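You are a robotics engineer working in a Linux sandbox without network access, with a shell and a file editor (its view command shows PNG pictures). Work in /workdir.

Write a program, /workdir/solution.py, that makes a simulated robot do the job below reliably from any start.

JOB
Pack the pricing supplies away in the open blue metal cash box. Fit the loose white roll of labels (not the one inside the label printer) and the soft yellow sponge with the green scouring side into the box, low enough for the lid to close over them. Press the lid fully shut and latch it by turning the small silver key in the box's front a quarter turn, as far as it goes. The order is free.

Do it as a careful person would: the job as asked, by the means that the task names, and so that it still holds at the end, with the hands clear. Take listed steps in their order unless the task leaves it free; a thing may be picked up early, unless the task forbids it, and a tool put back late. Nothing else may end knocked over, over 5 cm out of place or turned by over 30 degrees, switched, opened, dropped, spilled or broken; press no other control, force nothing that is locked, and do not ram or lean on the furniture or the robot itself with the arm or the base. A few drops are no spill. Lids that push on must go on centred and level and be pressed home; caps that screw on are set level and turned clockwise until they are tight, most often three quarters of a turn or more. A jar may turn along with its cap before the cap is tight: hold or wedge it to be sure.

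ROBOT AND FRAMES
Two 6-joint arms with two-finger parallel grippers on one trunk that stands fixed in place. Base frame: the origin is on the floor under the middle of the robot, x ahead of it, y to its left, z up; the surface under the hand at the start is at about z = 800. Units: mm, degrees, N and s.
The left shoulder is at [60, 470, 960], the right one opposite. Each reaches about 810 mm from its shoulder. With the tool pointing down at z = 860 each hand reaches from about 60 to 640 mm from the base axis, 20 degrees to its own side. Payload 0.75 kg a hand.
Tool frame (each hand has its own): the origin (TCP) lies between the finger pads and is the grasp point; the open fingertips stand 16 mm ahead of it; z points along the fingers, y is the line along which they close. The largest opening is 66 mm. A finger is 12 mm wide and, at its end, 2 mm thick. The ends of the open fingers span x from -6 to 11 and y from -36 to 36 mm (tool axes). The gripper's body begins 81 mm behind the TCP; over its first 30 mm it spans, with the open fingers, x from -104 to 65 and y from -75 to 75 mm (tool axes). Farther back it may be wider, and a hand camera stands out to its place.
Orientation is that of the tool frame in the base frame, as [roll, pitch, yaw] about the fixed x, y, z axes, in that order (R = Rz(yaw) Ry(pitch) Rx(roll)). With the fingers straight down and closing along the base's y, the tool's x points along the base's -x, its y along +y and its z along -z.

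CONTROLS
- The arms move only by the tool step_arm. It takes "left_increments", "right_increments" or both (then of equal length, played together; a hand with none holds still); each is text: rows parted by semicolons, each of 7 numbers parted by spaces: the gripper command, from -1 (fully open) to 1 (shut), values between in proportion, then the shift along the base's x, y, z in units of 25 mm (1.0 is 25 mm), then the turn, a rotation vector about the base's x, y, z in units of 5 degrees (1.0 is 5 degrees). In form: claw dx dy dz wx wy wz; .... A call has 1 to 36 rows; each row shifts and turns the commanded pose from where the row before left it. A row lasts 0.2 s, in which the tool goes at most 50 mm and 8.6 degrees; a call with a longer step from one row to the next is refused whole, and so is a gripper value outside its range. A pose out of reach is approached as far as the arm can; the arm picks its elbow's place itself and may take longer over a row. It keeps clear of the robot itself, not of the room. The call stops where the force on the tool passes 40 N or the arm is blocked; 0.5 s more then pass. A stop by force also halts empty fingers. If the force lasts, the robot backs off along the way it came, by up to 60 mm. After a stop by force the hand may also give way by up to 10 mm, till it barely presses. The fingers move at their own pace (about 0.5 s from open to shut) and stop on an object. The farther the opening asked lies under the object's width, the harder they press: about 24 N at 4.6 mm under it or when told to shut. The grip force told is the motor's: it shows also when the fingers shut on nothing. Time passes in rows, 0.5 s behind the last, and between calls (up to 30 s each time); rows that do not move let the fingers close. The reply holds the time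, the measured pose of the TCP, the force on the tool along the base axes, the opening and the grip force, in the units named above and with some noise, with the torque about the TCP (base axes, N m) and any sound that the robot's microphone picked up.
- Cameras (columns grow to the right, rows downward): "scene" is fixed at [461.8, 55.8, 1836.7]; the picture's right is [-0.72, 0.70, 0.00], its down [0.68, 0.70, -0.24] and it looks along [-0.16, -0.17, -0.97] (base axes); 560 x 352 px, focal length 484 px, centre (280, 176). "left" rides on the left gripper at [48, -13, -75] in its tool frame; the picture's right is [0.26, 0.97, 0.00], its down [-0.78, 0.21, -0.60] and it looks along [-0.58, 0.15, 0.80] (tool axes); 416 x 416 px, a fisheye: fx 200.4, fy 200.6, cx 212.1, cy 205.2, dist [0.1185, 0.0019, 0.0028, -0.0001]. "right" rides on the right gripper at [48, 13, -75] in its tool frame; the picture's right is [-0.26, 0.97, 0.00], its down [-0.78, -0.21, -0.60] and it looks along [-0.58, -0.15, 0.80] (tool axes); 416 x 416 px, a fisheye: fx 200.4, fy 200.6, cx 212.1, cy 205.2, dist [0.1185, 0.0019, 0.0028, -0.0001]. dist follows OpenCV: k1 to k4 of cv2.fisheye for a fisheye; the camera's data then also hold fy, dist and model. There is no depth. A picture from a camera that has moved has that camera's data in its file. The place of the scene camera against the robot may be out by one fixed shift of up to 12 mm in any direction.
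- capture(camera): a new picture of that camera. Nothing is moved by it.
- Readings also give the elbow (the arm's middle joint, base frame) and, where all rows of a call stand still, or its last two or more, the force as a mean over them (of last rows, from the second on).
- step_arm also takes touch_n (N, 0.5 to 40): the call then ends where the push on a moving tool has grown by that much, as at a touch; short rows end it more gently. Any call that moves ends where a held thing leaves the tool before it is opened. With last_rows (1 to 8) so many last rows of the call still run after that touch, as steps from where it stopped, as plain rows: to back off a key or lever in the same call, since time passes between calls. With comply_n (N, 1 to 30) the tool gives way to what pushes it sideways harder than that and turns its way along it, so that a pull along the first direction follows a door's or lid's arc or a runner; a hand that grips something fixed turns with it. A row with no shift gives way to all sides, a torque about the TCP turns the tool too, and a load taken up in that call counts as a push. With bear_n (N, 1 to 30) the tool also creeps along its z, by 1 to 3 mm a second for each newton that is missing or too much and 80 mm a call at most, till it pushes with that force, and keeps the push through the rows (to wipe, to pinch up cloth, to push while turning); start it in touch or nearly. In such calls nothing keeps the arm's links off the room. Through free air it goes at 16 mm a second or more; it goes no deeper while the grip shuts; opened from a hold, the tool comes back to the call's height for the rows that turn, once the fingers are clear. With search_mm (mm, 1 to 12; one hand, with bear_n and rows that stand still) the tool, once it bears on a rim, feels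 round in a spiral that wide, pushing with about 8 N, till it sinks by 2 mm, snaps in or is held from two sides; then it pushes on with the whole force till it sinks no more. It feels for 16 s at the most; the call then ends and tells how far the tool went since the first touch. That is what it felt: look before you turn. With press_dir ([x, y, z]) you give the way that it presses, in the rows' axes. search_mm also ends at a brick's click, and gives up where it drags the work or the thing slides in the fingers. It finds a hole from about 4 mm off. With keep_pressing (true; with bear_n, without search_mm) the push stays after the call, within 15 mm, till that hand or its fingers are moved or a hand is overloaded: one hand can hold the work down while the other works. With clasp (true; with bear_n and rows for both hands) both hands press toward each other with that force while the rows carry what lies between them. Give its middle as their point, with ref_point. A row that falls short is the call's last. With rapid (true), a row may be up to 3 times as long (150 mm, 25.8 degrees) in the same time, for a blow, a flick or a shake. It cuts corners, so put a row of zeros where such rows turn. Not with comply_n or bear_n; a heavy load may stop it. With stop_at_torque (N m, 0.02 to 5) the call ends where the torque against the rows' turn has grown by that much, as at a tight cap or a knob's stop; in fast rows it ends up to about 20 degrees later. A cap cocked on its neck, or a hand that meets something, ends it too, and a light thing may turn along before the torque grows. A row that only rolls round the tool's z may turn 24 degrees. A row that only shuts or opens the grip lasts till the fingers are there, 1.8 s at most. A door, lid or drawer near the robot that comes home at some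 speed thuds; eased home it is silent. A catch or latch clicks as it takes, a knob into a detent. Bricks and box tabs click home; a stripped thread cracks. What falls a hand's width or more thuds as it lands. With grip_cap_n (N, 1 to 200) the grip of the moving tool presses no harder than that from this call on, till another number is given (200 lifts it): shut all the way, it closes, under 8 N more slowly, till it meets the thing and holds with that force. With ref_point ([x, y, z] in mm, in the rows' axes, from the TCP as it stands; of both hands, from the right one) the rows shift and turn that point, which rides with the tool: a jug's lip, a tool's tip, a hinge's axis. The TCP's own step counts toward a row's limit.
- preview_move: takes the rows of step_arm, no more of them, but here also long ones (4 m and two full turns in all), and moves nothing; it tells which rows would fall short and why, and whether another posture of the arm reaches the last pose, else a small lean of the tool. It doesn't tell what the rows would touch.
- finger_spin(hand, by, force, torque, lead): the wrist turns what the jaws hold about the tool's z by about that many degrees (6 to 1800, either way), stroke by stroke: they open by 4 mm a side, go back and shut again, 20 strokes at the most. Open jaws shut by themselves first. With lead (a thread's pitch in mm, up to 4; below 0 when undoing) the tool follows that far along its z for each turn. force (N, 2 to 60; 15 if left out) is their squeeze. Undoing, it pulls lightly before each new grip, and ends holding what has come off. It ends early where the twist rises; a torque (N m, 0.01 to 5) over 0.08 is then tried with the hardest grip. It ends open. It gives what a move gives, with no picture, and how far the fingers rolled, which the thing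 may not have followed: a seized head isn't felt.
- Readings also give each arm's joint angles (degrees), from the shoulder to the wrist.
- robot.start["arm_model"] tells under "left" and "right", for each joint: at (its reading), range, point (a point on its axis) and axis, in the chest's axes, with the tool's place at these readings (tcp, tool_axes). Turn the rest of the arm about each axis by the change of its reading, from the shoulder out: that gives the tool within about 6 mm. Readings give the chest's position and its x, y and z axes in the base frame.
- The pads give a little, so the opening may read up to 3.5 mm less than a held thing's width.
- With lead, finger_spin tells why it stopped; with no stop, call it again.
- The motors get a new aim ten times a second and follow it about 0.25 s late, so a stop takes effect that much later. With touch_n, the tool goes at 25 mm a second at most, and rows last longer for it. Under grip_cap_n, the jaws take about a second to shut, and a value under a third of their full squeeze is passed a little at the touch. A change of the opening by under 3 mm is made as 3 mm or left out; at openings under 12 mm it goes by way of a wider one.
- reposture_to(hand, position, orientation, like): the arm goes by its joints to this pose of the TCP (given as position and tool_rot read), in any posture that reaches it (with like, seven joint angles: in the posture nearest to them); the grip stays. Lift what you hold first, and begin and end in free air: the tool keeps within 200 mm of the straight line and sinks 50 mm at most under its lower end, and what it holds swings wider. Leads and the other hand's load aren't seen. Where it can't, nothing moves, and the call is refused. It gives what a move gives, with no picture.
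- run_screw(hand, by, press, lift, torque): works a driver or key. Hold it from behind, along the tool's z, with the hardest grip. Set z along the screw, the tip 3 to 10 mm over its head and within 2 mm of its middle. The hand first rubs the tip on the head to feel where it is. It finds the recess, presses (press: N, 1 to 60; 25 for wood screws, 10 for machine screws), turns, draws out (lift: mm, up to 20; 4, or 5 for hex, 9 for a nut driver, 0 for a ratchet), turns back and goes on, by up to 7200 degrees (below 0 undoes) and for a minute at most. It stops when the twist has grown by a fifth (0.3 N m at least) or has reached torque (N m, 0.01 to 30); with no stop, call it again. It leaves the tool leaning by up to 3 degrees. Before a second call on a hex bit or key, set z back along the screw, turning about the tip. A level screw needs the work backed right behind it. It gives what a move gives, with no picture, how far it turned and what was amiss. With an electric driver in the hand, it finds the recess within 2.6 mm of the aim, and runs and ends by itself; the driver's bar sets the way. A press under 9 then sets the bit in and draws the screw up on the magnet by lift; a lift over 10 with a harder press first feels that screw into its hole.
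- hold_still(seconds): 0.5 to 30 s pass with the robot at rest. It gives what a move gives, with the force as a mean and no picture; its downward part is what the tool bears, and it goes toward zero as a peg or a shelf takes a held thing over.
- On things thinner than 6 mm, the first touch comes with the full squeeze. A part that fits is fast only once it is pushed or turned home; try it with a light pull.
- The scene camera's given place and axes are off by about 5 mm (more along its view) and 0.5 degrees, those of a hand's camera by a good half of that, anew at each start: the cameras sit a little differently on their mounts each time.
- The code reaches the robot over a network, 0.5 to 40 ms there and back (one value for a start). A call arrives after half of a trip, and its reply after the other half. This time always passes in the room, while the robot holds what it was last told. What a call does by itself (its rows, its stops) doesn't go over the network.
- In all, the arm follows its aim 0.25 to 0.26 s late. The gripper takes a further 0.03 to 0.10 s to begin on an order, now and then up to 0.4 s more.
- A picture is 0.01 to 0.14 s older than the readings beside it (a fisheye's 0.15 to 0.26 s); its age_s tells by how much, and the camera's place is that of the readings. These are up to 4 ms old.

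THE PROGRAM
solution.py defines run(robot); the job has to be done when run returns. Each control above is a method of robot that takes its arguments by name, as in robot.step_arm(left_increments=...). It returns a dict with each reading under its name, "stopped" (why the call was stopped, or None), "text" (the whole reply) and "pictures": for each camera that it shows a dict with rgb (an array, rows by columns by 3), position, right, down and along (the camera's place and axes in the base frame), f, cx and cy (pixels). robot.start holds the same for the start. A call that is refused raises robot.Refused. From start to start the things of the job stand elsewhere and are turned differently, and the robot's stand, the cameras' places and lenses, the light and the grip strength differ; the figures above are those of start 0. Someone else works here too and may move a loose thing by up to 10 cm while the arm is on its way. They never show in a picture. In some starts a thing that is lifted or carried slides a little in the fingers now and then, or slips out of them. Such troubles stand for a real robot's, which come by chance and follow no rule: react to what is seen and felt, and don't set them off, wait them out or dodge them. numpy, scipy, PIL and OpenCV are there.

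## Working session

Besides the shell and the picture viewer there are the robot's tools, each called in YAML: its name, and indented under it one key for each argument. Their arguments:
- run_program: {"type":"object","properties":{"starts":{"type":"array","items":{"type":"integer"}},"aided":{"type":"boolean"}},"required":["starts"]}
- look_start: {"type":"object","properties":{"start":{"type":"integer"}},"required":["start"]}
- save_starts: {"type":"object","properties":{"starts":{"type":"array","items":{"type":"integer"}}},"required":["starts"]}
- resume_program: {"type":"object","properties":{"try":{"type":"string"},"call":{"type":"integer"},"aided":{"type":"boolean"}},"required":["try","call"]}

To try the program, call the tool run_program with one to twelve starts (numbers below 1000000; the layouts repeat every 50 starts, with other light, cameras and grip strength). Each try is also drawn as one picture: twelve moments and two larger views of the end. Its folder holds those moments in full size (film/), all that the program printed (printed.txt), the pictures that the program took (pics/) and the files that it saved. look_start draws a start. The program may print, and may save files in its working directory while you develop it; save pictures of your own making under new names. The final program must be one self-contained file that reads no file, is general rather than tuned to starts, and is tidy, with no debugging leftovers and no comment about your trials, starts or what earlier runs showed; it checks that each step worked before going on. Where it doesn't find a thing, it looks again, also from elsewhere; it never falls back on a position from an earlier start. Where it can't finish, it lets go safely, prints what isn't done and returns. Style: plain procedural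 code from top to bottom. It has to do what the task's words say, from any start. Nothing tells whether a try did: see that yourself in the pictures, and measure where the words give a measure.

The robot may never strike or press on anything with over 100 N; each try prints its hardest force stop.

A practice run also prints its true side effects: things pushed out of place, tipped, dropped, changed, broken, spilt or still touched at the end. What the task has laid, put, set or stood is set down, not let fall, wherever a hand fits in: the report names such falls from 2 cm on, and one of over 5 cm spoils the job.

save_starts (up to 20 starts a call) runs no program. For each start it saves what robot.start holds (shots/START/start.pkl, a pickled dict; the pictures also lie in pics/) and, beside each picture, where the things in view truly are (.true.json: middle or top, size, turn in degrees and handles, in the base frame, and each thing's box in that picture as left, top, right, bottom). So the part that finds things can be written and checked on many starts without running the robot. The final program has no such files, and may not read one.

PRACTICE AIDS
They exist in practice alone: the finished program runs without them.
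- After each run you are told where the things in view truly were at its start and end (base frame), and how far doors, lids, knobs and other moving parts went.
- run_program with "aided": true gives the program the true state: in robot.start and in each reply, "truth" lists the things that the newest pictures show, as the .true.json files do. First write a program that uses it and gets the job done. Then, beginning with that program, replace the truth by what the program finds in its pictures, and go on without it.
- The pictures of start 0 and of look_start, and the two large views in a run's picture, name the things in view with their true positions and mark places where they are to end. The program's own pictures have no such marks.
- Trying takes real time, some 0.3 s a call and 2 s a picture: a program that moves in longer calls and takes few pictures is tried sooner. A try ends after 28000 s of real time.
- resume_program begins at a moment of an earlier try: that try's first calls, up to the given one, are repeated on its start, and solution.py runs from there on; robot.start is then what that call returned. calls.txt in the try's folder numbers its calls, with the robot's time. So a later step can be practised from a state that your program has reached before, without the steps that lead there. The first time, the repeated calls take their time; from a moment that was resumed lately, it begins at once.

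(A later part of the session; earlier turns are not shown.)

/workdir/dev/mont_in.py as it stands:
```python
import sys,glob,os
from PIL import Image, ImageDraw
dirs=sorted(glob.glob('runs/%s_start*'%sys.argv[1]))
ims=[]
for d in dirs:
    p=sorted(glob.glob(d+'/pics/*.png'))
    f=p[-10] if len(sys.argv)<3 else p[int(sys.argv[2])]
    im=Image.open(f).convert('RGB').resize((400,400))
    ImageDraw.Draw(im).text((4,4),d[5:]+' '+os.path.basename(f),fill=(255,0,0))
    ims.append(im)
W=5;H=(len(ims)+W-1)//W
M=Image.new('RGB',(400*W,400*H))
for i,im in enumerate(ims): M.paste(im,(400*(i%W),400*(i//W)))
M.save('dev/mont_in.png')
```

View /workdir/dev/mont_in.png

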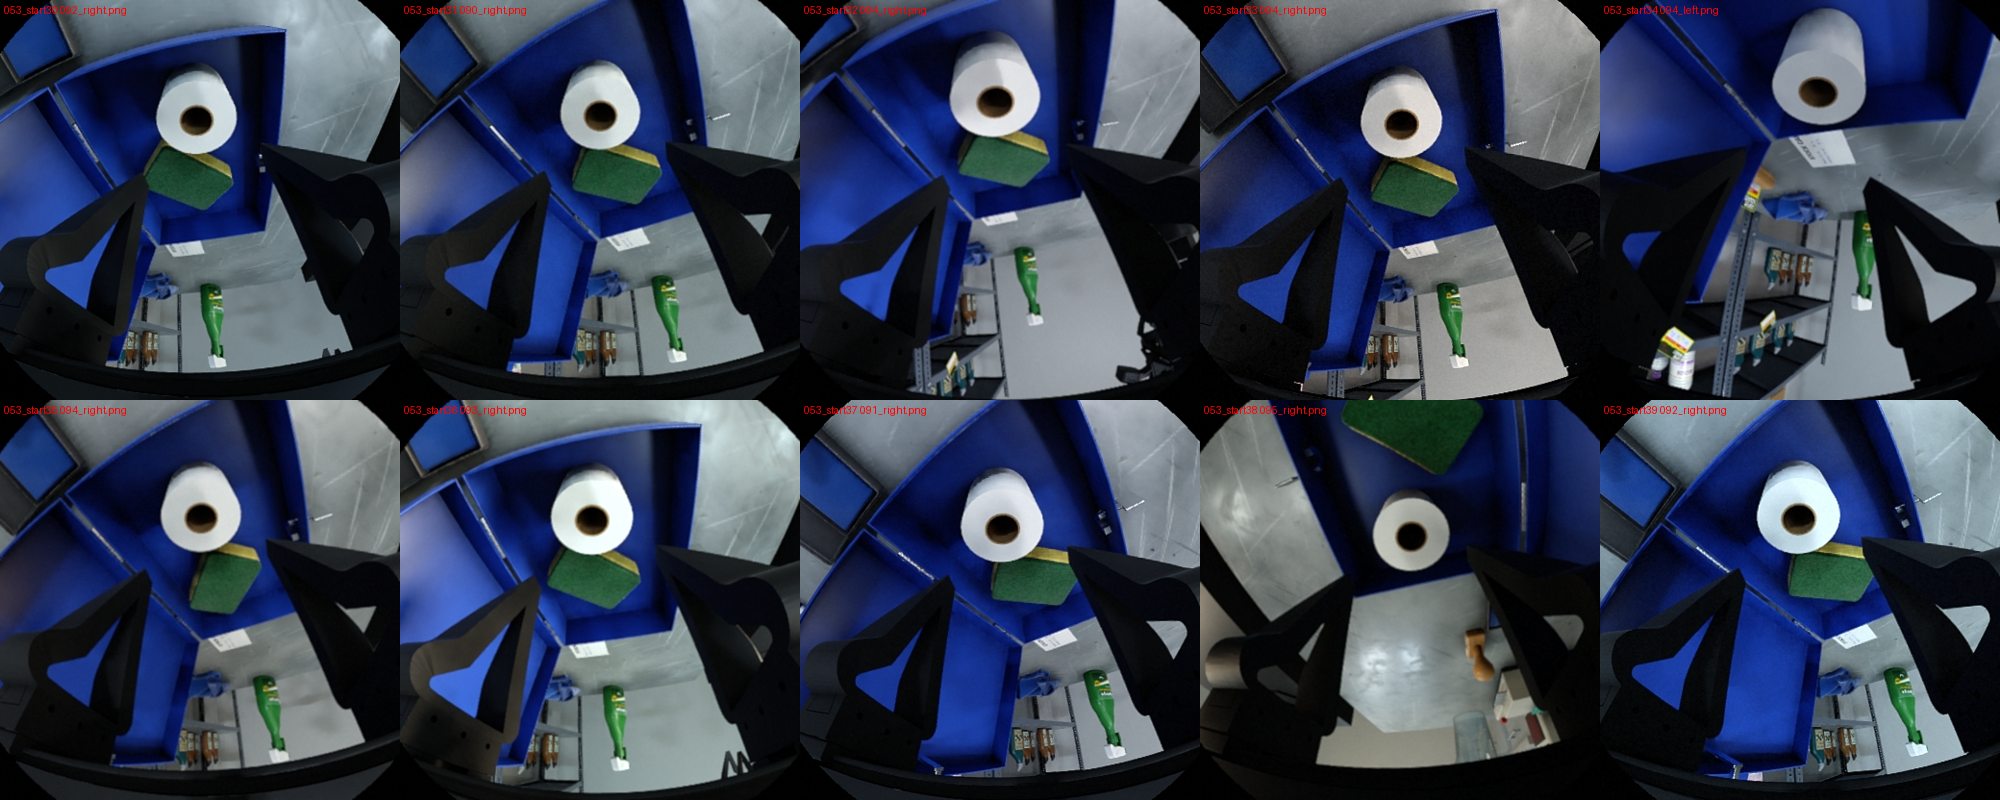

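run_program:
  starts: [40,41,42,43,44,45,46,47,48,49]
  aided: false

```text
start 40: the program ran to its end; ended at 241 s after 121 calls; force stops 0; side effects: none; picture: runs/054_start40/film.png
truly, at the start (base frame, mm): label roll middle [459.0, -408.0, 831.0], turned -99.0 degrees; cash box top [478.0, -50.0, 803.0], turned -90.0 degrees; sponge middle [280.0, 186.0, 816.0]; cash box lid middle [601.0, -50.0, 933.0], turned to 105.0 degrees (shut 0.0, open 105.0); cash box key middle [381.0, -46.0, 826.0], turned to -0.0 degrees (shut 0.0, open 90.0); cash box middle [470.0, -50.0, 828.0], turned -90.0 degrees; rubber stamp middle [530.0, -330.0, 839.0], turned -90.0 degrees; stock card middle [540.0, 170.0, 800.0], turned -90.0 degrees; ink pad middle [620.0, -240.0, 808.0], turned -90.0 degrees
truly, at the end (base frame, mm): label roll middle [472.0, -128.0, 835.0], turned -174.0 degrees; cash box lid middle [467.0, -50.0, 876.0], turned to -0.0 degrees (shut 0.0, open 105.0); cash box key middle [381.0, -49.0, 832.0], turned to 90.0 degrees (shut 0.0, open 90.0); spray bottle middle [525.0, 530.0, 935.0], turned -70.0 degrees; rubber stamp middle [530.0, -330.0, 839.0], turned -90.0 degrees
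truly, parts that move: cash box lid turns from 0 (shut) to 105 (open) degrees: 105 at the start, -0 to 105 on the way, -0 at the end; cash box key turns from 0 (shut) to 90 (open) degrees: -0 at the start, -0 to 90 on the way, 90 at the end; spray bottle trigger turns from 0 (shut) to 20 (open) degrees: -0 at the start, -0 to -0 on the way, -0 at the end; label station lid turns from 0 (shut) to 105 (open) degrees: -0 at the start, -0 to -0 on the way, -0 at the end; power slider slides from 0 (shut) to 16 (open) mm: 0 at the start, 0 to 0 on the way, 0 at the end
The roll and the sponge are in the box, the lid is shut and the key is turned.

start 41: the program ran to its end; ended at 228 s after 122 calls; force stops 0; side effects: none; picture: runs/054_start41/film.png
truly, at the start (base frame, mm): label roll middle [341.0, -345.0, 831.0], turned -47.0 degrees; cash box top [478.0, 0.0, 803.0], turned -90.0 degrees; sponge middle [461.0, 369.0, 816.0]; cash box lid middle [601.0, 0.0, 933.0], turned to 105.0 degrees (shut 0.0, open 105.0); cash box key middle [381.0, 4.0, 826.0], turned to -0.0 degrees (shut 0.0, open 90.0); cash box middle [471.0, 0.0, 828.0], turned -90.0 degrees; rubber stamp middle [530.0, -280.0, 839.0], turned -90.0 degrees; stock card middle [540.0, 220.0, 800.0], turned -90.0 degrees
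truly, at the end (base frame, mm): label roll middle [471.0, -71.0, 835.0], turned 28.0 degrees; cash box lid middle [467.0, 0.0, 876.0], turned to -0.0 degrees (shut 0.0, open 105.0); cash box key middle [381.0, 1.0, 832.0], turned to 90.0 degrees (shut 0.0, open 90.0); spray bottle trigger middle [512.0, 614.0, 1025.0], turned to -0.0 degrees (shut 0.0, open 20.0); spray bottle middle [525.0, 580.0, 935.0], turned -70.0 degrees; rubber stamp middle [530.0, -280.0, 839.0], turned -90.0 degrees; measuring jug middle [530.0, -660.0, 872.0], turned 10.0 degrees; stock card middle [540.0, 220.0, 800.0], turned -90.0 degrees; print key middle [612.0, -516.0, 852.0], slid to -0.0 (shut 0.0, open 3.0)
truly, parts that move: cash box lid turns from 0 (shut) to 105 (open) degrees: 105 at the start, -0 to 105 on the way, -0 at the end; cash box key turns from 0 (shut) to 90 (open) degrees: -0 at the start, -0 to 90 on the way, 90 at the end; spray bottle trigger turns from 0 (shut) to 20 (open) degrees: -0 at the start, -0 to -0 on the way, -0 at the end; print key slides from 0 (shut) to 3 (open) mm: -0 at the start, -0 to -0 on the way, -0 at the end; clear key slides from 0 (shut) to 3 (open) mm: -0 at the start, -0 to -0 on the way, -0 at the end; power slider slides from 0 (shut) to 16 (open) mm: 0 at the start, 0 to 0 on the way, 0 at the end; label station lid turns from 0 (shut) to 105 (open) degrees: -0 at the start, -0 to -0 on the way, -0 at the end
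The roll and the sponge are in the box, the lid is shut and the key is turned.

start 42: the program ran to its end; ended at 225 s after 121 calls; force stops 0; side effects: none; picture: runs/054_start42/film.png
truly, at the start (base frame, mm): label roll middle [378.0, -259.0, 831.0], turned 179.0 degrees; cash box top [478.0, 0.0, 803.0], turned -90.0 degrees; sponge middle [344.0, 217.0, 816.0]; cash box lid middle [601.0, 0.0, 933.0], turned to 105.0 degrees (shut 0.0, open 105.0); cash box key middle [381.0, 4.0, 826.0], turned to -0.0 degrees (shut 0.0, open 90.0); cash box middle [471.0, 0.0, 828.0], turned -90.0 degrees; rubber stamp middle [530.0, -280.0, 839.0], turned -90.0 degrees; stock card middle [540.0, 220.0, 800.0], turned -90.0 degrees
truly, at the end (base frame, mm): label roll middle [467.0, -71.0, 835.0], turned -102.0 degrees; cash box lid middle [467.0, 0.0, 876.0], turned to -0.0 degrees (shut 0.0, open 105.0); cash box key middle [381.0, 2.0, 832.0], turned to 90.0 degrees (shut 0.0, open 90.0); spray bottle middle [525.0, 580.0, 935.0], turned -70.0 degrees; rubber stamp middle [530.0, -280.0, 839.0], turned -90.0 degrees; measuring jug middle [530.0, -660.0, 872.0], turned 10.0 degrees; stock card middle [540.0, 220.0, 800.0], turned -90.0 degrees; print key middle [612.0, -516.0, 852.0], slid to -0.0 (shut 0.0, open 3.0)
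truly, parts that move: cash box lid turns from 0 (shut) to 105 (open) degrees: 105 at the start, -0 to 105 on the way, -0 at the end; cash box key turns from 0 (shut) to 90 (open) degrees: -0 at the start, -0 to 90 on the way, 90 at the end; spray bottle trigger turns from 0 (shut) to 20 (open) degrees: -0 at the start, -0 to -0 on the way, -0 at the end; label station lid turns from 0 (shut) to 105 (open) degrees: -0 at the start, -0 to -0 on the way, -0 at the end; clear key slides from 0 (shut) to 3 (open) mm: -0 at the start, -0 to -0 on the way, -0 at the end; power slider slides from 0 (shut) to 16 (open) mm: 0 at the start, 0 to 0 on the way, 0 at the end; print key slides from 0 (shut) to 3 (open) mm: -0 at the start, -0 to -0 on the way, -0 at the end
The roll and the sponge are in the box, the lid is shut and the key is turned.

start 43: the program ran to its end; ended at 292 s after 152 calls; force stops 0; side effects: none; picture: runs/054_start43/film.png
truly, at the start (base frame, mm): label roll middle [427.0, -292.0, 831.0], turned -9.0 degrees; cash box top [528.0, -50.0, 803.0], turned -90.0 degrees; sponge middle [357.0, 227.0, 816.0]; cash box lid middle [651.0, -50.0, 933.0], turned to 105.0 degrees (shut 0.0, open 105.0); cash box key middle [431.0, -46.0, 826.0], turned to -0.0 degrees (shut 0.0, open 90.0); cash box middle [521.0, -50.0, 828.0], turned -90.0 degrees
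truly, at the end (base frame, mm): cash box lid middle [517.0, -54.0, 876.0], turned to -0.0 degrees (shut 0.0, open 105.0); cash box key middle [431.0, -50.0, 832.0], turned to 90.0 degrees (shut 0.0, open 90.0); spray bottle middle [575.0, 530.0, 935.0], turned -70.0 degrees; rubber stamp middle [580.0, -330.0, 839.0], turned -90.0 degrees
truly, parts that move: cash box lid turns from 0 (shut) to 105 (open) degrees: 105 at the start, -0 to 105 on the way, -0 at the end; cash box key turns from 0 (shut) to 90 (open) degrees: -0 at the start, -0 to 90 on the way, 90 at the end; spray bottle trigger turns from 0 (shut) to 20 (open) degrees: -0 at the start, -0 to -0 on the way, -0 at the end; print key slides from 0 (shut) to 3 (open) mm: -0 at the start, -0 to -0 on the way, -0 at the end; label station lid turns from 0 (shut) to 105 (open) degrees: -0 at the start, -0 to -0 on the way, -0 at the end; clear key slides from 0 (shut) to 3 (open) mm: -0 at the start, -0 to -0 on the way, -0 at the end; power slider slides from 0 (shut) to 16 (open) mm: 0 at the start, 0 to 0 on the way, 0 at the end
The roll and the sponge are in the box, the lid is shut and the key is turned.

start 44: the program ran to its end; ended at 291 s after 148 calls; force stops 0; side effects: none; picture: runs/054_start44/film.png
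truly, at the start (base frame, mm): label roll middle [377.0, -301.0, 831.0], turned 91.0 degrees; cash box top [528.0, -50.0, 803.0], turned -90.0 degrees; sponge middle [485.0, 325.0, 816.0]; cash box lid middle [651.0, -50.0, 933.0], turned to 105.0 degrees (shut 0.0, open 105.0); cash box key middle [431.0, -46.0, 826.0], turned to -0.0 degrees (shut 0.0, open 90.0); cash box middle [521.0, -50.0, 828.0], turned -90.0 degrees
truly, at the end (base frame, mm): cash box lid middle [519.0, -52.0, 876.0], turned to -0.0 degrees (shut 0.0, open 105.0); cash box key middle [433.0, -51.0, 832.0], turned to 90.0 degrees (shut 0.0, open 90.0); spray bottle middle [575.0, 530.0, 935.0], turned -70.0 degrees; rubber stamp middle [580.0, -330.0, 839.0], turned -90.0 degrees
truly, parts that move: cash box lid turns from 0 (shut) to 105 (open) degrees: 105 at the start, -0 to 105 on the way, -0 at the end; cash box key turns from 0 (shut) to 90 (open) degrees: -0 at the start, -0 to 90 on the way, 90 at the end; spray bottle trigger turns from 0 (shut) to 20 (open) degrees: -0 at the start, -0 to -0 on the way, -0 at the end; print key slides from 0 (shut) to 3 (open) mm: -0 at the start, -0 to -0 on the way, -0 at the end; clear key slides from 0 (shut) to 3 (open) mm: -0 at the start, -0 to -0 on the way, -0 at the end; label station lid turns from 0 (shut) to 105 (open) degrees: -0 at the start, -0 to -0 on the way, -0 at the end; power slider slides from 0 (shut) to 16 (open) mm: 0 at the start, 0 to 0 on the way, 0 at the end
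The roll and the sponge are in the box, the lid is shut and the key is turned.

start 45: the program ran to its end; ended at 230 s after 121 calls; force stops 1, the hardest at 40 N; side effects: none; picture: runs/054_start45/film.png
truly, at the start (base frame, mm): label roll middle [468.0, -254.0, 831.0], turned -82.0 degrees; cash box top [529.0, 23.0, 803.0], turned -85.0 degrees; sponge middle [313.0, 277.0, 816.0]; cash box lid middle [652.0, 32.0, 933.0], turned to 105.0 degrees (shut 0.0, open 105.0); cash box key middle [432.0, 19.0, 826.0], turned to -0.0 degrees (shut 0.0, open 90.0); cash box middle [522.0, 22.0, 828.0], turned -85.0 degrees; rubber stamp middle [530.0, -280.0, 839.0], turned -90.0 degrees; stock card middle [540.0, 220.0, 800.0], turned -90.0 degrees
truly, at the end (base frame, mm): cash box lid middle [518.0, 22.0, 876.0], turned to -0.0 degrees (shut 0.0, open 105.0); cash box key middle [432.0, 17.0, 832.0], turned to 90.0 degrees (shut 0.0, open 90.0); spray bottle middle [525.0, 580.0, 935.0], turned -70.0 degrees; rubber stamp middle [530.0, -280.0, 839.0], turned -90.0 degrees; stock card middle [540.0, 220.0, 800.0], turned -90.0 degrees; measuring jug middle [530.0, -660.0, 872.0], turned 10.0 degrees
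truly, parts that move: cash box lid turns from 0 (shut) to 105 (open) degrees: 105 at the start, -0 to 105 on the way, -0 at the end; cash box key turns from 0 (shut) to 90 (open) degrees: -0 at the start, -0 to 90 on the way, 90 at the end; spray bottle trigger turns from 0 (shut) to 20 (open) degrees: -0 at the start, -0 to -0 on the way, -0 at the end; print key slides from 0 (shut) to 3 (open) mm: -0 at the start, -0 to -0 on the way, -0 at the end; label station lid turns from 0 (shut) to 105 (open) degrees: -0 at the start, -0 to -0 on the way, -0 at the end; power slider slides from 0 (shut) to 16 (open) mm: 0 at the start, 0 to 0 on the way, 0 at the end
The roll and the sponge are in the box, the lid is shut and the key is turned.

start 46: the program ran to its end; ended at 220 s after 117 calls; force stops 0; side effects: none; picture: runs/054_start46/film.png
truly, at the start (base frame, mm): label roll middle [333.0, -251.0, 831.0], turned -65.0 degrees; cash box top [478.0, 0.0, 803.0], turned -90.0 degrees; sponge middle [286.0, 171.0, 816.0]; cash box lid middle [601.0, 0.0, 933.0], turned to 105.0 degrees (shut 0.0, open 105.0); cash box key middle [381.0, 4.0, 826.0], turned to -0.0 degrees (shut 0.0, open 90.0); cash box middle [471.0, 0.0, 828.0], turned -90.0 degrees; stock card middle [540.0, 220.0, 800.0], turned -90.0 degrees; rubber stamp middle [530.0, -280.0, 839.0], turned -90.0 degrees
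truly, at the end (base frame, mm): label roll middle [466.0, -70.0, 835.0], turned -19.0 degrees; cash box lid middle [467.0, 1.0, 876.0], turned to -0.0 degrees (shut 0.0, open 105.0); cash box key middle [381.0, 3.0, 832.0], turned to 90.0 degrees (shut 0.0, open 90.0); spray bottle middle [525.0, 580.0, 935.0], turned -70.0 degrees; rubber stamp middle [530.0, -280.0, 839.0], turned -90.0 degrees; measuring jug middle [530.0, -660.0, 872.0], turned 10.0 degrees; stock card middle [540.0, 220.0, 800.0], turned -90.0 degrees; print key middle [612.0, -516.0, 852.0], slid to -0.0 (shut 0.0, open 3.0)
truly, parts that move: cash box lid turns from 0 (shut) to 105 (open) degrees: 105 at the start, -0 to 105 on the way, -0 at the end; cash box key turns from 0 (shut) to 90 (open) degrees: -0 at the start, -0 to 90 on the way, 90 at the end; spray bottle trigger turns from 0 (shut) to 20 (open) degrees: -0 at the start, -0 to -0 on the way, -0 at the end; label station lid turns from 0 (shut) to 105 (open) degrees: -0 at the start, -0 to -0 on the way, -0 at the end; print key slides from 0 (shut) to 3 (open) mm: -0 at the start, -0 to -0 on the way, -0 at the end; clear key slides from 0 (shut) to 3 (open) mm: -0 at the start, -0 to -0 on the way, -0 at the end; power slider slides from 0 (shut) to 16 (open) mm: 0 at the start, 0 to 0 on the way, 0 at the end
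The roll and the sponge are in the box, the lid is shut and the key is turned.

start 47: the program ran to its end; ended at 233 s after 121 calls; force stops 0; side effects: none; picture: runs/054_start47/film.png
truly, at the start (base frame, mm): label roll middle [399.0, -261.0, 831.0], turned 43.0 degrees; cash box top [478.0, 0.0, 803.0], turned -90.0 degrees; sponge middle [266.0, 271.0, 816.0]; cash box lid middle [601.0, 0.0, 933.0], turned to 105.0 degrees (shut 0.0, open 105.0); cash box key middle [381.0, 4.0, 826.0], turned to -0.0 degrees (shut 0.0, open 90.0); cash box middle [471.0, 0.0, 828.0], turned -90.0 degrees; rubber stamp middle [530.0, -280.0, 839.0], turned -90.0 degrees; stock card middle [540.0, 220.0, 800.0], turned -90.0 degrees
truly, at the end (base frame, mm): label roll middle [456.0, -72.0, 835.0], turned 119.0 degrees; cash box lid middle [468.0, -1.0, 876.0], turned to -0.0 degrees (shut 0.0, open 105.0); cash box key middle [382.0, 1.0, 832.0], turned to 90.0 degrees (shut 0.0, open 90.0); spray bottle trigger middle [512.0, 614.0, 1025.0], turned to -0.0 degrees (shut 0.0, open 20.0); spray bottle middle [525.0, 580.0, 935.0], turned -70.0 degrees; rubber stamp middle [530.0, -280.0, 839.0], turned -90.0 degrees; measuring jug middle [530.0, -660.0, 872.0], turned 10.0 degrees; stock card middle [540.0, 220.0, 800.0], turned -90.0 degrees
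truly, parts that move: cash box lid turns from 0 (shut) to 105 (open) degrees: 105 at the start, -0 to 105 on the way, -0 at the end; cash box key turns from 0 (shut) to 90 (open) degrees: -0 at the start, -0 to 90 on the way, 90 at the end; spray bottle trigger turns from 0 (shut) to 20 (open) degrees: -0 at the start, -0 to -0 on the way, -0 at the end; print key slides from 0 (shut) to 3 (open) mm: -0 at the start, -0 to -0 on the way, -0 at the end; label station lid turns from 0 (shut) to 105 (open) degrees: -0 at the start, -0 to -0 on the way, -0 at the end; clear key slides from 0 (shut) to 3 (open) mm: -0 at the start, -0 to -0 on the way, -0 at the end; power slider slides from 0 (shut) to 16 (open) mm: 0 at the start, 0 to 0 on the way, 0 at the end
The roll and the sponge are in the box, the lid is shut and the key is turned.

start 48: the program ran to its end; ended at 224 s after 125 calls; force stops 0; side effects: none; picture: runs/054_start48/film.png
truly, at the start (base frame, mm): label roll middle [443.0, -221.0, 831.0], turned 149.0 degrees; cash box top [478.0, 0.0, 803.0], turned -90.0 degrees; sponge middle [316.0, 187.0, 816.0]; cash box lid middle [601.0, 0.0, 933.0], turned to 105.0 degrees (shut 0.0, open 105.0); cash box key middle [381.0, 4.0, 826.0], turned to -0.0 degrees (shut 0.0, open 90.0); cash box middle [471.0, 0.0, 828.0], turned -90.0 degrees; stock card middle [540.0, 220.0, 800.0], turned -90.0 degrees; rubber stamp middle [530.0, -280.0, 839.0], turned -90.0 degrees
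truly, at the end (base frame, mm): label roll middle [469.0, -57.0, 835.0], turned -152.0 degrees; cash box lid middle [468.0, 2.0, 876.0], turned to -0.0 degrees (shut 0.0, open 105.0); cash box key middle [382.0, 5.0, 832.0], turned to 90.0 degrees (shut 0.0, open 90.0); spray bottle middle [525.0, 580.0, 935.0], turned -70.0 degrees; rubber stamp middle [530.0, -280.0, 839.0], turned -90.0 degrees; stock card middle [540.0, 220.0, 800.0], turned -90.0 degrees; measuring jug middle [530.0, -660.0, 872.0], turned 10.0 degrees
truly, parts that move: cash box lid turns from 0 (shut) to 105 (open) degrees: 105 at the start, -0 to 105 on the way, -0 at the end; cash box key turns from 0 (shut) to 90 (open) degrees: -0 at the start, -0 to 90 on the way, 90 at the end; spray bottle trigger turns from 0 (shut) to 20 (open) degrees: -0 at the start, -0 to -0 on the way, -0 at the end; label station lid turns from 0 (shut) to 105 (open) degrees: -0 at the start, -0 to -0 on the way, -0 at the end; print key slides from 0 (shut) to 3 (open) mm: -0 at the start, -0 to -0 on the way, -0 at the end; clear key slides from 0 (shut) to 3 (open) mm: -0 at the start, -0 to -0 on the way, -0 at the end; power slider slides from 0 (shut) to 16 (open) mm: 0 at the start, 0 to 0 on the way, 0 at the end
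The roll and the sponge are in the box, the lid is shut and the key is turned.

start 49: the program ran to its end; ended at 295 s after 149 calls; force stops 0; side effects: none; picture: runs/054_start49/film.png
truly, at the start (base frame, mm): label roll middle [313.0, -326.0, 831.0], turned 2.0 degrees; cash box top [528.0, -50.0, 803.0], turned -90.0 degrees; sponge middle [394.0, 165.0, 816.0]; cash box lid middle [651.0, -50.0, 933.0], turned to 105.0 degrees (shut 0.0, open 105.0); cash box key middle [431.0, -46.0, 826.0], turned to -0.0 degrees (shut 0.0, open 90.0); cash box middle [520.0, -50.0, 828.0], turned -90.0 degrees
truly, at the end (base frame, mm): cash box lid middle [517.0, -50.0, 876.0], turned to -0.0 degrees (shut 0.0, open 105.0); cash box key middle [431.0, -48.0, 832.0], turned to 90.0 degrees (shut 0.0, open 90.0); spray bottle middle [575.0, 530.0, 935.0], turned -70.0 degrees; rubber stamp middle [580.0, -330.0, 839.0], turned -90.0 degrees
truly, parts that move: cash box lid turns from 0 (shut) to 105 (open) degrees: 105 at the start, -0 to 105 on the way, -0 at the end; cash box key turns from 0 (shut) to 90 (open) degrees: -0 at the start, -0 to 90 on the way, 90 at the end; spray bottle trigger turns from 0 (shut) to 20 (open) degrees: -0 at the start, -0 to -0 on the way, -0 at the end; print key slides from 0 (shut) to 3 (open) mm: -0 at the start, -0 to -0 on the way, -0 at the end; clear key slides from 0 (shut) to 3 (open) mm: -0 at the start, -0 to -0 on the way, -0 at the end
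The roll and the sponge are in the box, the lid is shut and the key is turned.
```

```bash
cd /workdir; python dev/mont_in.py 054; cat runs/054_start45/calls.txt | tr '\n' ';' | cut -c1-4000; echo; ls runs/054_start45/film; ls runs/054_start45/pics | grep png | tr '\n' ' '; cat runs/054_start45/printed.txt
```

```text
1 2.8 s step_arm;2 6.0 s step_arm;3 6.0 s capture;4 9.6 s step_arm;5 9.6 s capture;6 12.4 s step_arm;7 12.4 s capture;8 15.0 s step_arm;9 15.0 s capture;10 19.8 s step_arm;11 19.8 s capture;12 24.7 s step_arm;13 24.7 s capture;14 27.7 s step_arm;15 31.2 s step_arm;16 31.2 s capture;17 34.1 s step_arm;18 34.1 s capture;19 36.7 s step_arm;20 36.7 s capture;21 41.7 s step_arm;22 41.7 s capture;23 46.6 s step_arm;24 46.6 s capture;25 49.6 s step_arm;26 49.6 s capture;27 49.8 s capture;28 54.6 s step_arm;29 55.5 s step_arm;30 55.5 s capture;31 57.0 s step_arm;32 57.9 s step_arm;33 57.9 s capture;34 59.1 s step_arm;35 59.1 s capture;36 60.1 s step_arm;37 61.0 s step_arm;38 61.9 s step_arm;39 62.9 s step_arm;40 65.4 s step_arm;41 69.1 s step_arm;42 72.4 s step_arm;43 73.3 s step_arm;44 79.2 s step_arm;45 79.2 s capture;46 80.2 s step_arm;47 81.1 s step_arm;48 83.4 s step_arm;49 85.9 s step_arm;50 87.8 s step_arm;51 90.8 s step_arm;52 90.8 s capture;53 94.6 s step_arm;54 94.6 s capture;55 98.9 s step_arm;56 100.0 s step_arm;57 100.9 s step_arm;58 100.9 s capture;59 102.3 s step_arm;60 103.2 s step_arm;61 103.2 s capture;62 104.4 s step_arm;63 104.4 s capture;64 105.4 s step_arm;65 108.5 s step_arm;66 110.0 s step_arm;67 113.1 s step_arm;68 114.1 s step_arm;69 119.0 s step_arm;70 123.6 s step_arm;71 124.7 s step_arm;72 124.7 s capture;73 125.7 s step_arm;74 126.6 s step_arm;75 128.9 s step_arm;76 131.6 s step_arm;77 132.9 s step_arm;78 135.7 s step_arm;79 135.7 s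 capture;80 139.7 s step_arm;81 143.3 s step_arm;82 143.3 s capture;83 148.1 s step_arm;84 152.6 s step_arm;85 152.6 s capture;86 154.8 s step_arm;87 160.8 s step_arm;88 163.3 s step_arm;89 165.9 s step_arm;90 167.4 s step_arm;91 169.7 s step_arm;92 171.1 s step_arm;93 176.4 s step_arm;94 176.4 s capture;95 177.6 s step_arm;96 177.6 s capture;97 179.8 s step_arm;98 179.8 s capture;99 181.4 s step_arm;100 183.5 s step_arm;101 186.0 s step_arm;102 187.9 s step_arm;103 189.5 s step_arm;104 193.0 s step_arm;105 193.0 s capture;106 195.8 s step_arm;107 195.8 s capture;108 197.6 s step_arm;109 197.6 s capture;110 199.6 s step_arm;111 201.7 s step_arm;112 203.6 s step_arm;113 210.1 s step_arm;114 211.9 s step_arm;115 214.2 s step_arm;116 216.4 s step_arm;117 221.3 s step_arm;118 221.3 s capture;119 222.8 s step_arm;120 225.0 s step_arm;121 229.7 s step_arm;

00_0s.png
01_12s.png
02_34s.png
03_50s.png
04_61s.png
05_86s.png
06_95s.png
07_113s.png
08_140s.png
09_170s.png
10_200s.png
11_230s.png
000_left.png 000_right.png 000_scene.png 004_scene.png 006_left.png 009_left.png 011_left.png 014_left.png 016_left.png 020_right.png 023_right.png 025_right.png 028_right.png 030_right.png 033_scene.png 034_scene.png 038_left.png 041_left.png 043_left.png 056_left.png 064_left.png 067_scene.png 072_right.png 075_right.png 077_right.png 089_right.png 097_right.png 101_left.png 105_left.png 116_left.png 118_left.png 121_left.png 129_left.png 131_left.png 133_left.png 145_left.png The roll and the sponge are in the box, the lid is shut and the key is turned.
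```

View /workdir/dev/mont_in.png

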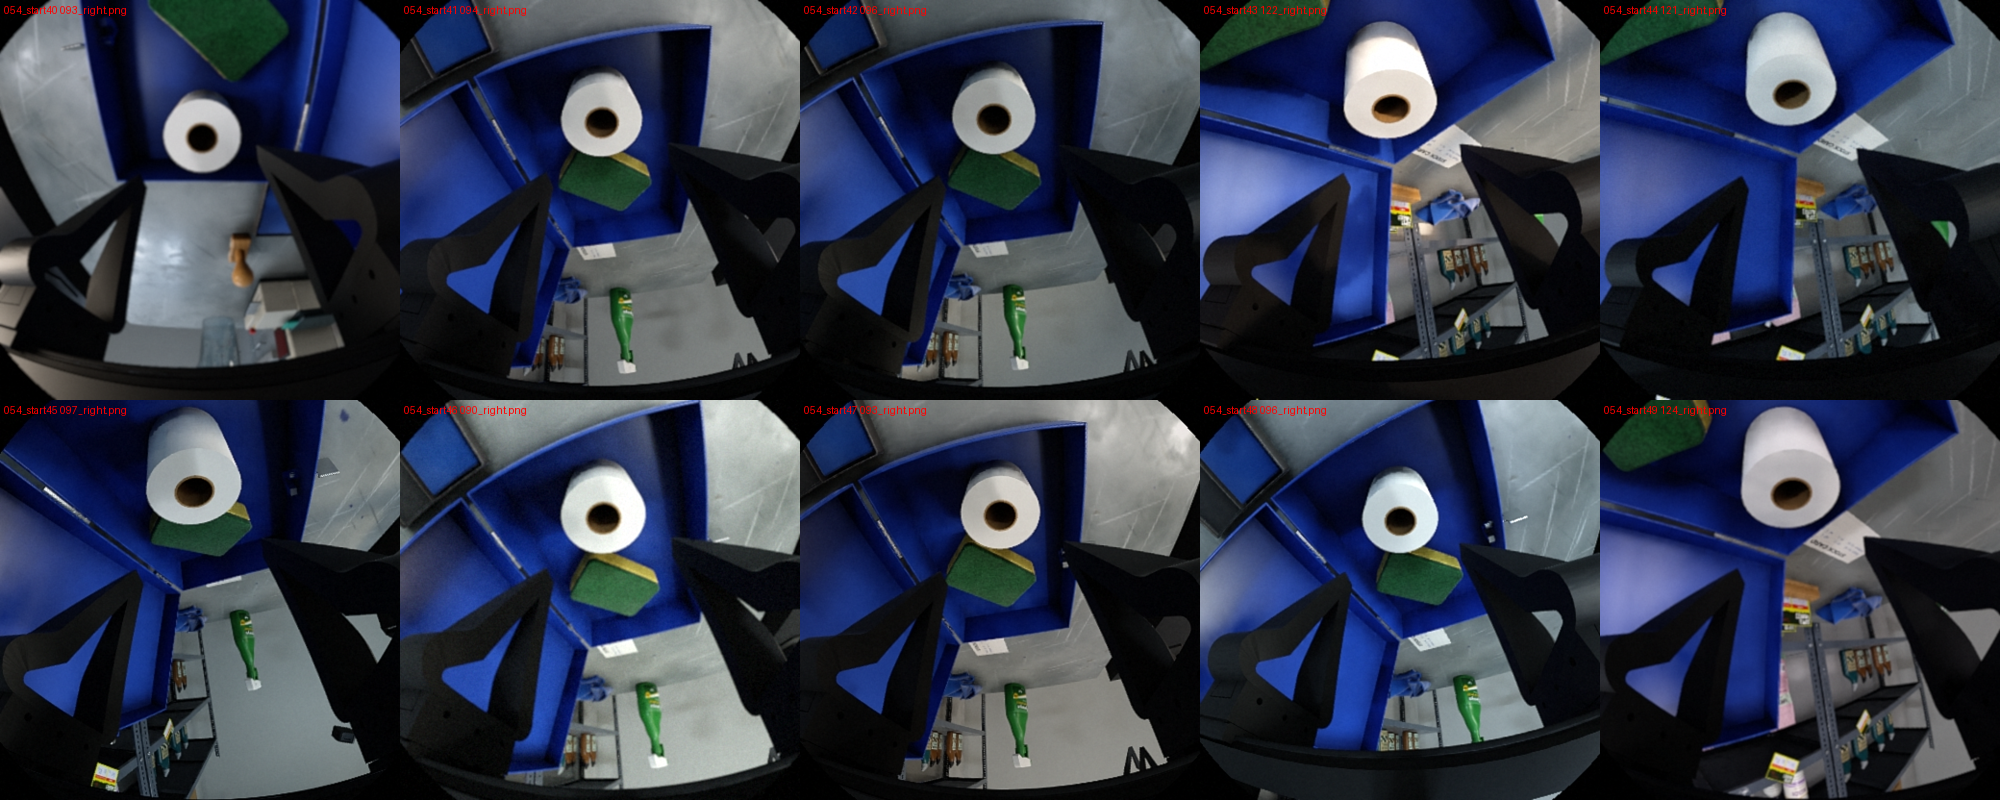

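View /workdir/runs/054_start45/film.png

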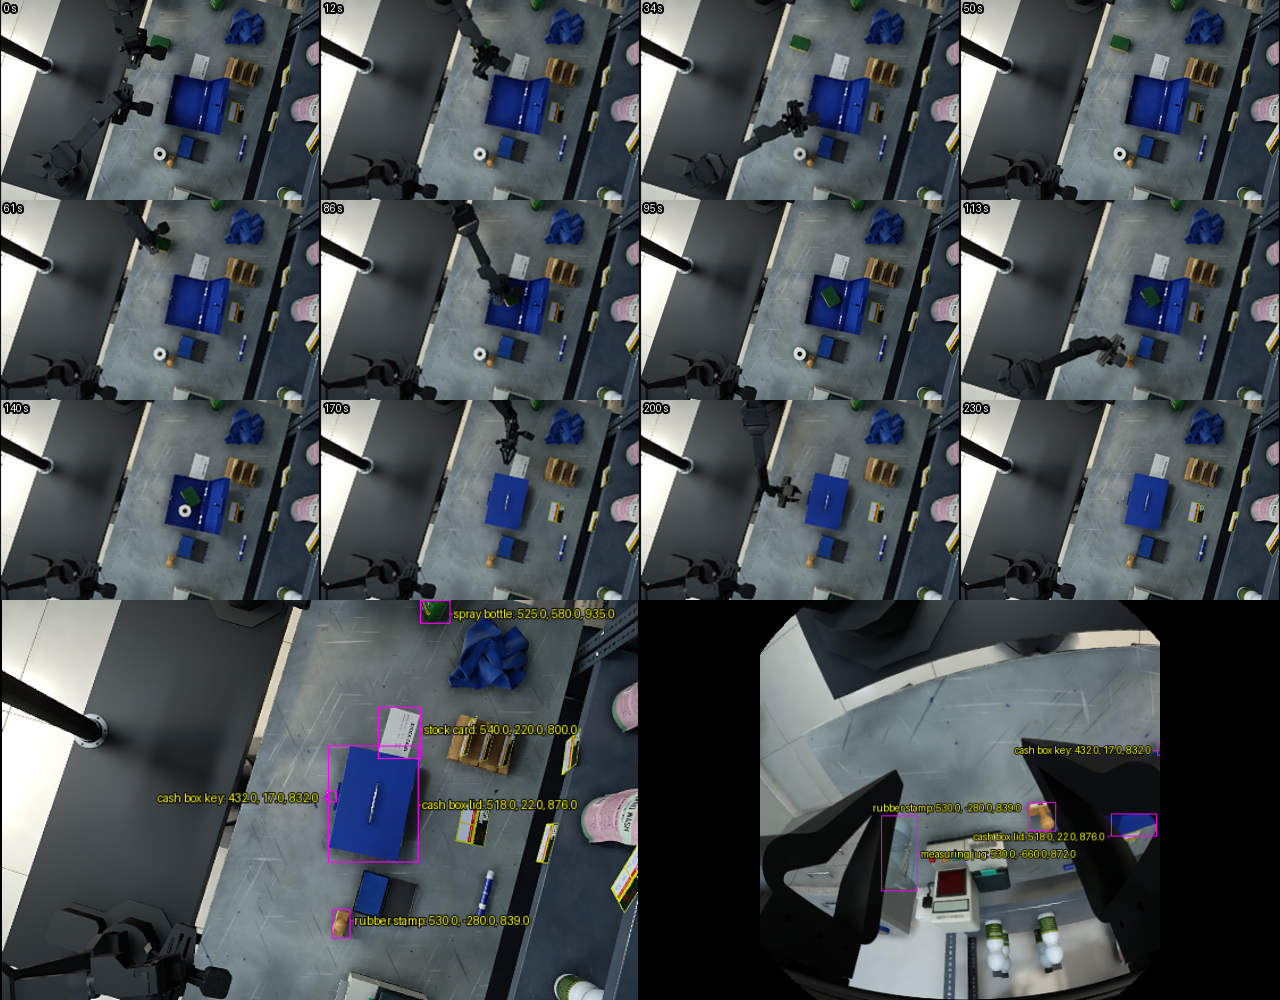

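```bash
cd /workdir; cat dev/b.sh; ls dev/*.py | tr '\n' ' '; dev/b.sh; cmp dev/lib.py dev/old/v50/lib.py && echo lib-unchanged; diff dev/lib.py solution.py | head -80
```

```text
#!/bin/bash
cd /workdir; cat dev/p[0-9]_*.py > dev/lib.py; cat dev/lib.py "$@" dev/logger.py > solution.py
dev/base.py dev/c.py dev/e1.py dev/e10.py dev/e12.py dev/e13.py dev/e14.py dev/e15.py dev/e16.py dev/e17.py dev/e18.py dev/e19.py dev/e2.py dev/e20.py dev/e3.py dev/e4.py dev/e5.py dev/e6.py dev/e7.py dev/e8.py dev/e9.py dev/e9c.py dev/e_common.py dev/ed.py dev/geo.py dev/jump.py dev/lib.py dev/lint.py dev/logger.py dev/ly.py dev/mont.py dev/mont_in.py dev/p1_core.py dev/p2_arm.py dev/p3_see.py dev/p4_things.py dev/p5_plan.py dev/p6_find.py dev/p7_pack.py dev/p8_lid.py dev/p9_key.py dev/p9_run.py dev/replay.py dev/s.py dev/sg.py dev/sheet.py dev/sp.py dev/summ.py dev/t1.py dev/t10.py dev/t11.py dev/t12.py dev/t13.py dev/t14.py dev/t15.py dev/t16.py dev/t17.py dev/t18.py dev/t19.py dev/t2.py dev/t20.py dev/t21.py dev/t22.py dev/t23.py dev/t24.py dev/t25.py dev/t26.py dev/t27.py dev/t28.py dev/t29.py dev/t3.py dev/t30.py dev/t31.py dev/t32.py dev/t33.py dev/t4.py dev/t5.py dev/t6.py dev/t7.py dev/t8.py dev/t9.py dev/tl.py dev/v2.py dev/v_core.py dev/vw.py lib-unchanged
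1489a1490,1561
> 
> 
> # ---- dev harness
> import pickle as _pk, traceback as _tb, time as _tm
> np.set_printoptions(precision=1, suppress=True, linewidth=200)
> _LOG=[]; _D=[0]
> def dbg(*a):
>     print('  '*_D[0]+'#%d'%(len(_LOG)-1),*a,file=open('trace.txt','a'))
> class _Rob:
>     def __init__(s,r): s._r=r; s.start=r.start; s.Refused=r.Refused; _LOG.append(('start',{},r.start)); s.n=0
>     def __getattr__(s,n):
>         f=getattr(s._r,n)
>         def g(**k):
>             r=f(**k); s.n+=1; _LOG.append((n,k,r))
>             if n=='step_arm':
>                 h='left' if 'left_increments' in k else 'right'
>                 ex=[l for l in r['text'].split('\n') if not l.startswith(('left','right','chest','clock'))]
>                 if r['stopped'] or 'sound' in r['text'] or 'hear' in r['text']:
>                     dbg('CALL',h,'STOP' if r['stopped'] else '',r['stopped'],ex)
>             return r
>         return g
> def _clk(): return next(r['clock'] for n,k,r in _LOG[::-1] if 'clock' in r)
> def TRUTH():
>     T={}
>     for n,k,r in _LOG:
>         for t in r.get('truth',[]) or []: T[t['name']+('_top' if 'top' in t else '')]=t
>     return T
> def _tr():
>     T=TRUTH(); o=[]
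>     for k,s in (('label roll','R'),('sponge','S'),('cash box','B')):
>         if k in T: o.append('%s(%.0f,%.0f,%.0f)'%(s,*T[k]['centre']))
>     for k,s in (('cash box lid','L'),('cash box key','K')):
>         if k in T and 'now' in T[k]: o.append('%s%.1f'%(s,T[k]['now']))
>     return ' '.join(o)
> def _s(v):
>     if isinstance(v,np.ndarray): return '[%.1f %.1f %.1f y%.0f]'%(*v[:3,3],yaw_of(v[:3,0])) if v.shape==(4,4) else str(v)
>     if isinstance(v,dict): return _s(v['pose'])+' h%.0f'%v['height'] if 'pose' in v else (v.get('hand') or 'scene')+':%d'%v.get('idx',-1) if 'smooth' in v else 'dict'
>     if isinstance(v,(tuple,list)): return '('+', '.join(map(_s,v[:6]))+')'
>     if isinstance(v,float): return '%.1f'%v
>     return getattr(v,'__name__',None) or str(v)
> def _wrap(name,enter):
>     f=globals()[name]
>     def g(*a,**k):
>         if enter: dbg('>',name,_s(a),'t=%.0f'%_clk()); _D[0]+=1
>         try: r=f(*a,**k)
>         except Trouble as e:
>             if enter: dbg('TROUBLE',e)
>             raise
>         finally: _D[0]-=enter
>         dbg('<',name,'' if enter else _s(a[:2]),'=',_s(r),'|',_tr()); return r
>     globals()[name]=g
> for _n in 'find_box pack locate pick_up home_in put_down lower_lid press_lid latch read_key twist_key withdraw'.split(): _wrap(_n,1)
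> for _n in 'box_from_above sight_box find_thing plan_carry best_lid_way lid_stands_open key_angle best_pinch'.split(): _wrap(_n,0)
> _line=line
> def line(hand,goals,step=15.0,**o):
>     r=_line(hand,goals,step,**o); a=arms[hand]; T=tool(hand)
>     if o.get('free') is False or a['load']: dbg('line',hand,'p',T[:3,3],'err',T[:3,3]-goals[-1][:3,3],'rot',turn_of(T[:3,:3]@goals[-1][:3,:3].T),'q',a['q'].round(0),'F',a['force'],'w',a['width'],'g',r[hand+'_grasp_force'])
>     return r
> _sf=set_fingers
> def set_fingers(hand,width,force=200):
>     _sf(hand,width,force)
>     if width<60: dbg('fingers',hand,width,force,'->',arms[hand]['width'],next(r[hand+'_grasp_force'] for n,k,r in _LOG[::-1] if hand+'_grasp_force' in r))
> _VIEWS=[]; _look=look
> def look(camera,pic=None):
>     v=_look(camera,pic); v['idx']=len(_VIEWS); _VIEWS.append(dict(name=camera,n=world['robot'].n,pic=pic or _LOG[-1][2]['pictures'][camera],camera=v['camera'],free=v['free']>0,box=box_frame(),lid=world['lid'],tool=tool(camera) if camera in HANDS else None,truth=TRUTH())); return v
> _run=run
> def run(robot):
>     try: _run(_Rob(robot))
>     except Exception:
>         dbg(_tb.format_exc()); print('CRASH')
>     finally:
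>         dbg('END t=%.0f'%_clk(),'cpu %.0f'%_tm.process_time(),_tr()); _pk.dump(_LOG,open('log.pkl','wb')); _pk.dump(_VIEWS,open('views.pkl','wb'))
```

run_program:
  starts: [45]
  aided: true

```text
start 45: the program ran to its end; ended at 246 s after 128 calls; force stops 3, the hardest at 40 N; side effects: none; picture: runs/055_start45/film.png
truly, at the start (base frame, mm): label roll middle [468.0, -254.0, 831.0], turned -82.0 degrees; cash box top [529.0, 23.0, 803.0], turned -85.0 degrees; sponge middle [313.0, 277.0, 816.0]; cash box lid middle [652.0, 32.0, 933.0], turned to 105.0 degrees (shut 0.0, open 105.0); cash box key middle [432.0, 19.0, 826.0], turned to -0.0 degrees (shut 0.0, open 90.0); cash box middle [522.0, 22.0, 828.0], turned -85.0 degrees; rubber stamp middle [530.0, -280.0, 839.0], turned -90.0 degrees; stock card middle [540.0, 220.0, 800.0], turned -90.0 degrees
truly, at the end (base frame, mm): label roll middle [524.0, -19.0, 835.0], turned 28.0 degrees; cash box lid middle [519.0, 21.0, 876.0], turned to -0.0 degrees (shut 0.0, open 105.0); cash box key middle [433.0, 17.0, 832.0], turned to 90.0 degrees (shut 0.0, open 90.0); spray bottle middle [525.0, 580.0, 935.0], turned -70.0 degrees; rubber stamp middle [530.0, -280.0, 839.0], turned -90.0 degrees; stock card middle [540.0, 220.0, 800.0], turned -90.0 degrees; measuring jug middle [530.0, -660.0, 872.0], turned 10.0 degrees
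truly, parts that move: cash box lid turns from 0 (shut) to 105 (open) degrees: 105 at the start, -0 to 105 on the way, -0 at the end; cash box key turns from 0 (shut) to 90 (open) degrees: -0 at the start, -0 to 90 on the way, 90 at the end; spray bottle trigger turns from 0 (shut) to 20 (open) degrees: -0 at the start, -0 to -0 on the way, -0 at the end; print key slides from 0 (shut) to 3 (open) mm: -0 at the start, -0 to -0 on the way, -0 at the end; label station lid turns from 0 (shut) to 105 (open) degrees: -0 at the start, -0 to -0 on the way, -0 at the end; power slider slides from 0 (shut) to 16 (open) mm: 0 at the start, 0 to 0 on the way, 0 at the end
Setback: the right arm was stopped: stopped in row 4 (right hand): the force on the tool passed its limit at 40 N (the readings are from after the stop); the commanded pose is now the measured one.
The roll and the sponge are in the box, the lid is shut and the key is turned.
```

```bash
cd /workdir; cp dev/lib.py solution.py; grep -n -B12 -A6 "STOP" runs/055_start45/trace.txt | cut -c1-330
```

```text
47-  #53 > pick_up (roll) t=94
48-    #53 < plan_carry (roll) = (right, [1.6 0.0 38.9 y180], spots_in_box) | R(468,-254,831) S(535,58,820) B(522,22,828) L105.0 K-0.0
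49-    #53 > home_in (right, roll, [1.6 0.0 38.9 y180]) t=94
50-      #57 < find_thing (roll, right:21) = [463.3 -253.0 802.3 y0] h62 | R(468,-254,831) S(535,58,820) B(522,22,828) L105.0 K-0.0
51-      #59 < find_thing (roll, right:22) = [461.6 -251.1 802.3 y0] h62 | R(468,-254,831) S(535,58,820) B(522,22,828) L105.0 K-0.0
52-      #61 < find_thing (roll, right:23) = [460.0 -250.5 802.3 y0] h62 | R(468,-254,831) S(535,58,820) B(522,22,828) L105.0 K-0.0
53-    #62 < home_in  = [460.0 -250.5 802.3 y-20] | R(468,-254,831) S(535,58,820) B(522,22,828) L105.0 K-0.0
54-    #63 line right p [ 461.7 -251.4  841.5] err [ 0.1 -0.3  0.2] rot [ 0.  -0.2 -0.1] q [ 40.  23. 110. -48.  39. 101.] F [2.6 2.3 6.5] w 66.1 g 0.0
55-    #64 fingers right 0 20 -> 57.1 17.5
56-    #65 line right p [ 462.3 -249.7  926.1] err [ 0.7  1.4 -3.1] rot [-0.   0.2  0.1] q [ 40.  14. 105. -38.  50.  86.] F [ -0.3  -0.8 -11.6] w 57.1 g 18.2
57-  #65 < pick_up  = None | R(468,-252,915) S(535,58,820) B(522,22,828) L105.0 K-0.0
58-  #65 > put_down (right) t=111
59:    #67 CALL right STOP stopped in row 19 (right hand): the force on the tool passed its limit at 40 N (the readings are from after the stop); the commanded pose is now the measured one ['stops so far: 1, the hardest at 40 N', 'stopped in row 19 (right hand): the force on the tool passed its limit at 40 N (the readings are fr
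60:    #68 CALL right STOP stopped in row 3 (right hand): the force on the tool passed its limit at 40 N (the readings are from after the stop); the commanded pose is now the measured one ['stops so far: 2, the hardest at 40 N', 'stopped in row 3 (right hand): the force on the tool passed its limit at 40 N (the readings are from
61:    #69 CALL right STOP stopped in row 4 (right hand): the force on the tool passed its limit at 40 N (the readings are from after the stop); the commanded pose is now the measured one ['stops so far: 3, the hardest at 40 N', 'stopped in row 4 (right hand): the force on the tool passed its limit at 40 N (the readings are from
62-    #69 TROUBLE the right arm was stopped: stopped in row 4 (right hand): the force on the tool passed its limit at 40 N (the readings are from after the stop); the commanded pose is now the measured one
63-  #69 TROUBLE the right arm was stopped: stopped in row 4 (right hand): the force on the tool passed its limit at 40 N (the readings are from after the stop); the commanded pose is now the measured one
64-#69 > withdraw (left) t=123
65-#69 < withdraw  = None | R(523,-19,913) S(535,58,820) B(522,22,828) L105.0 K-0.0
66-#69 > withdraw (right) t=123
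67-  #70 fingers right 0 20 -> 57.1 18.3
```

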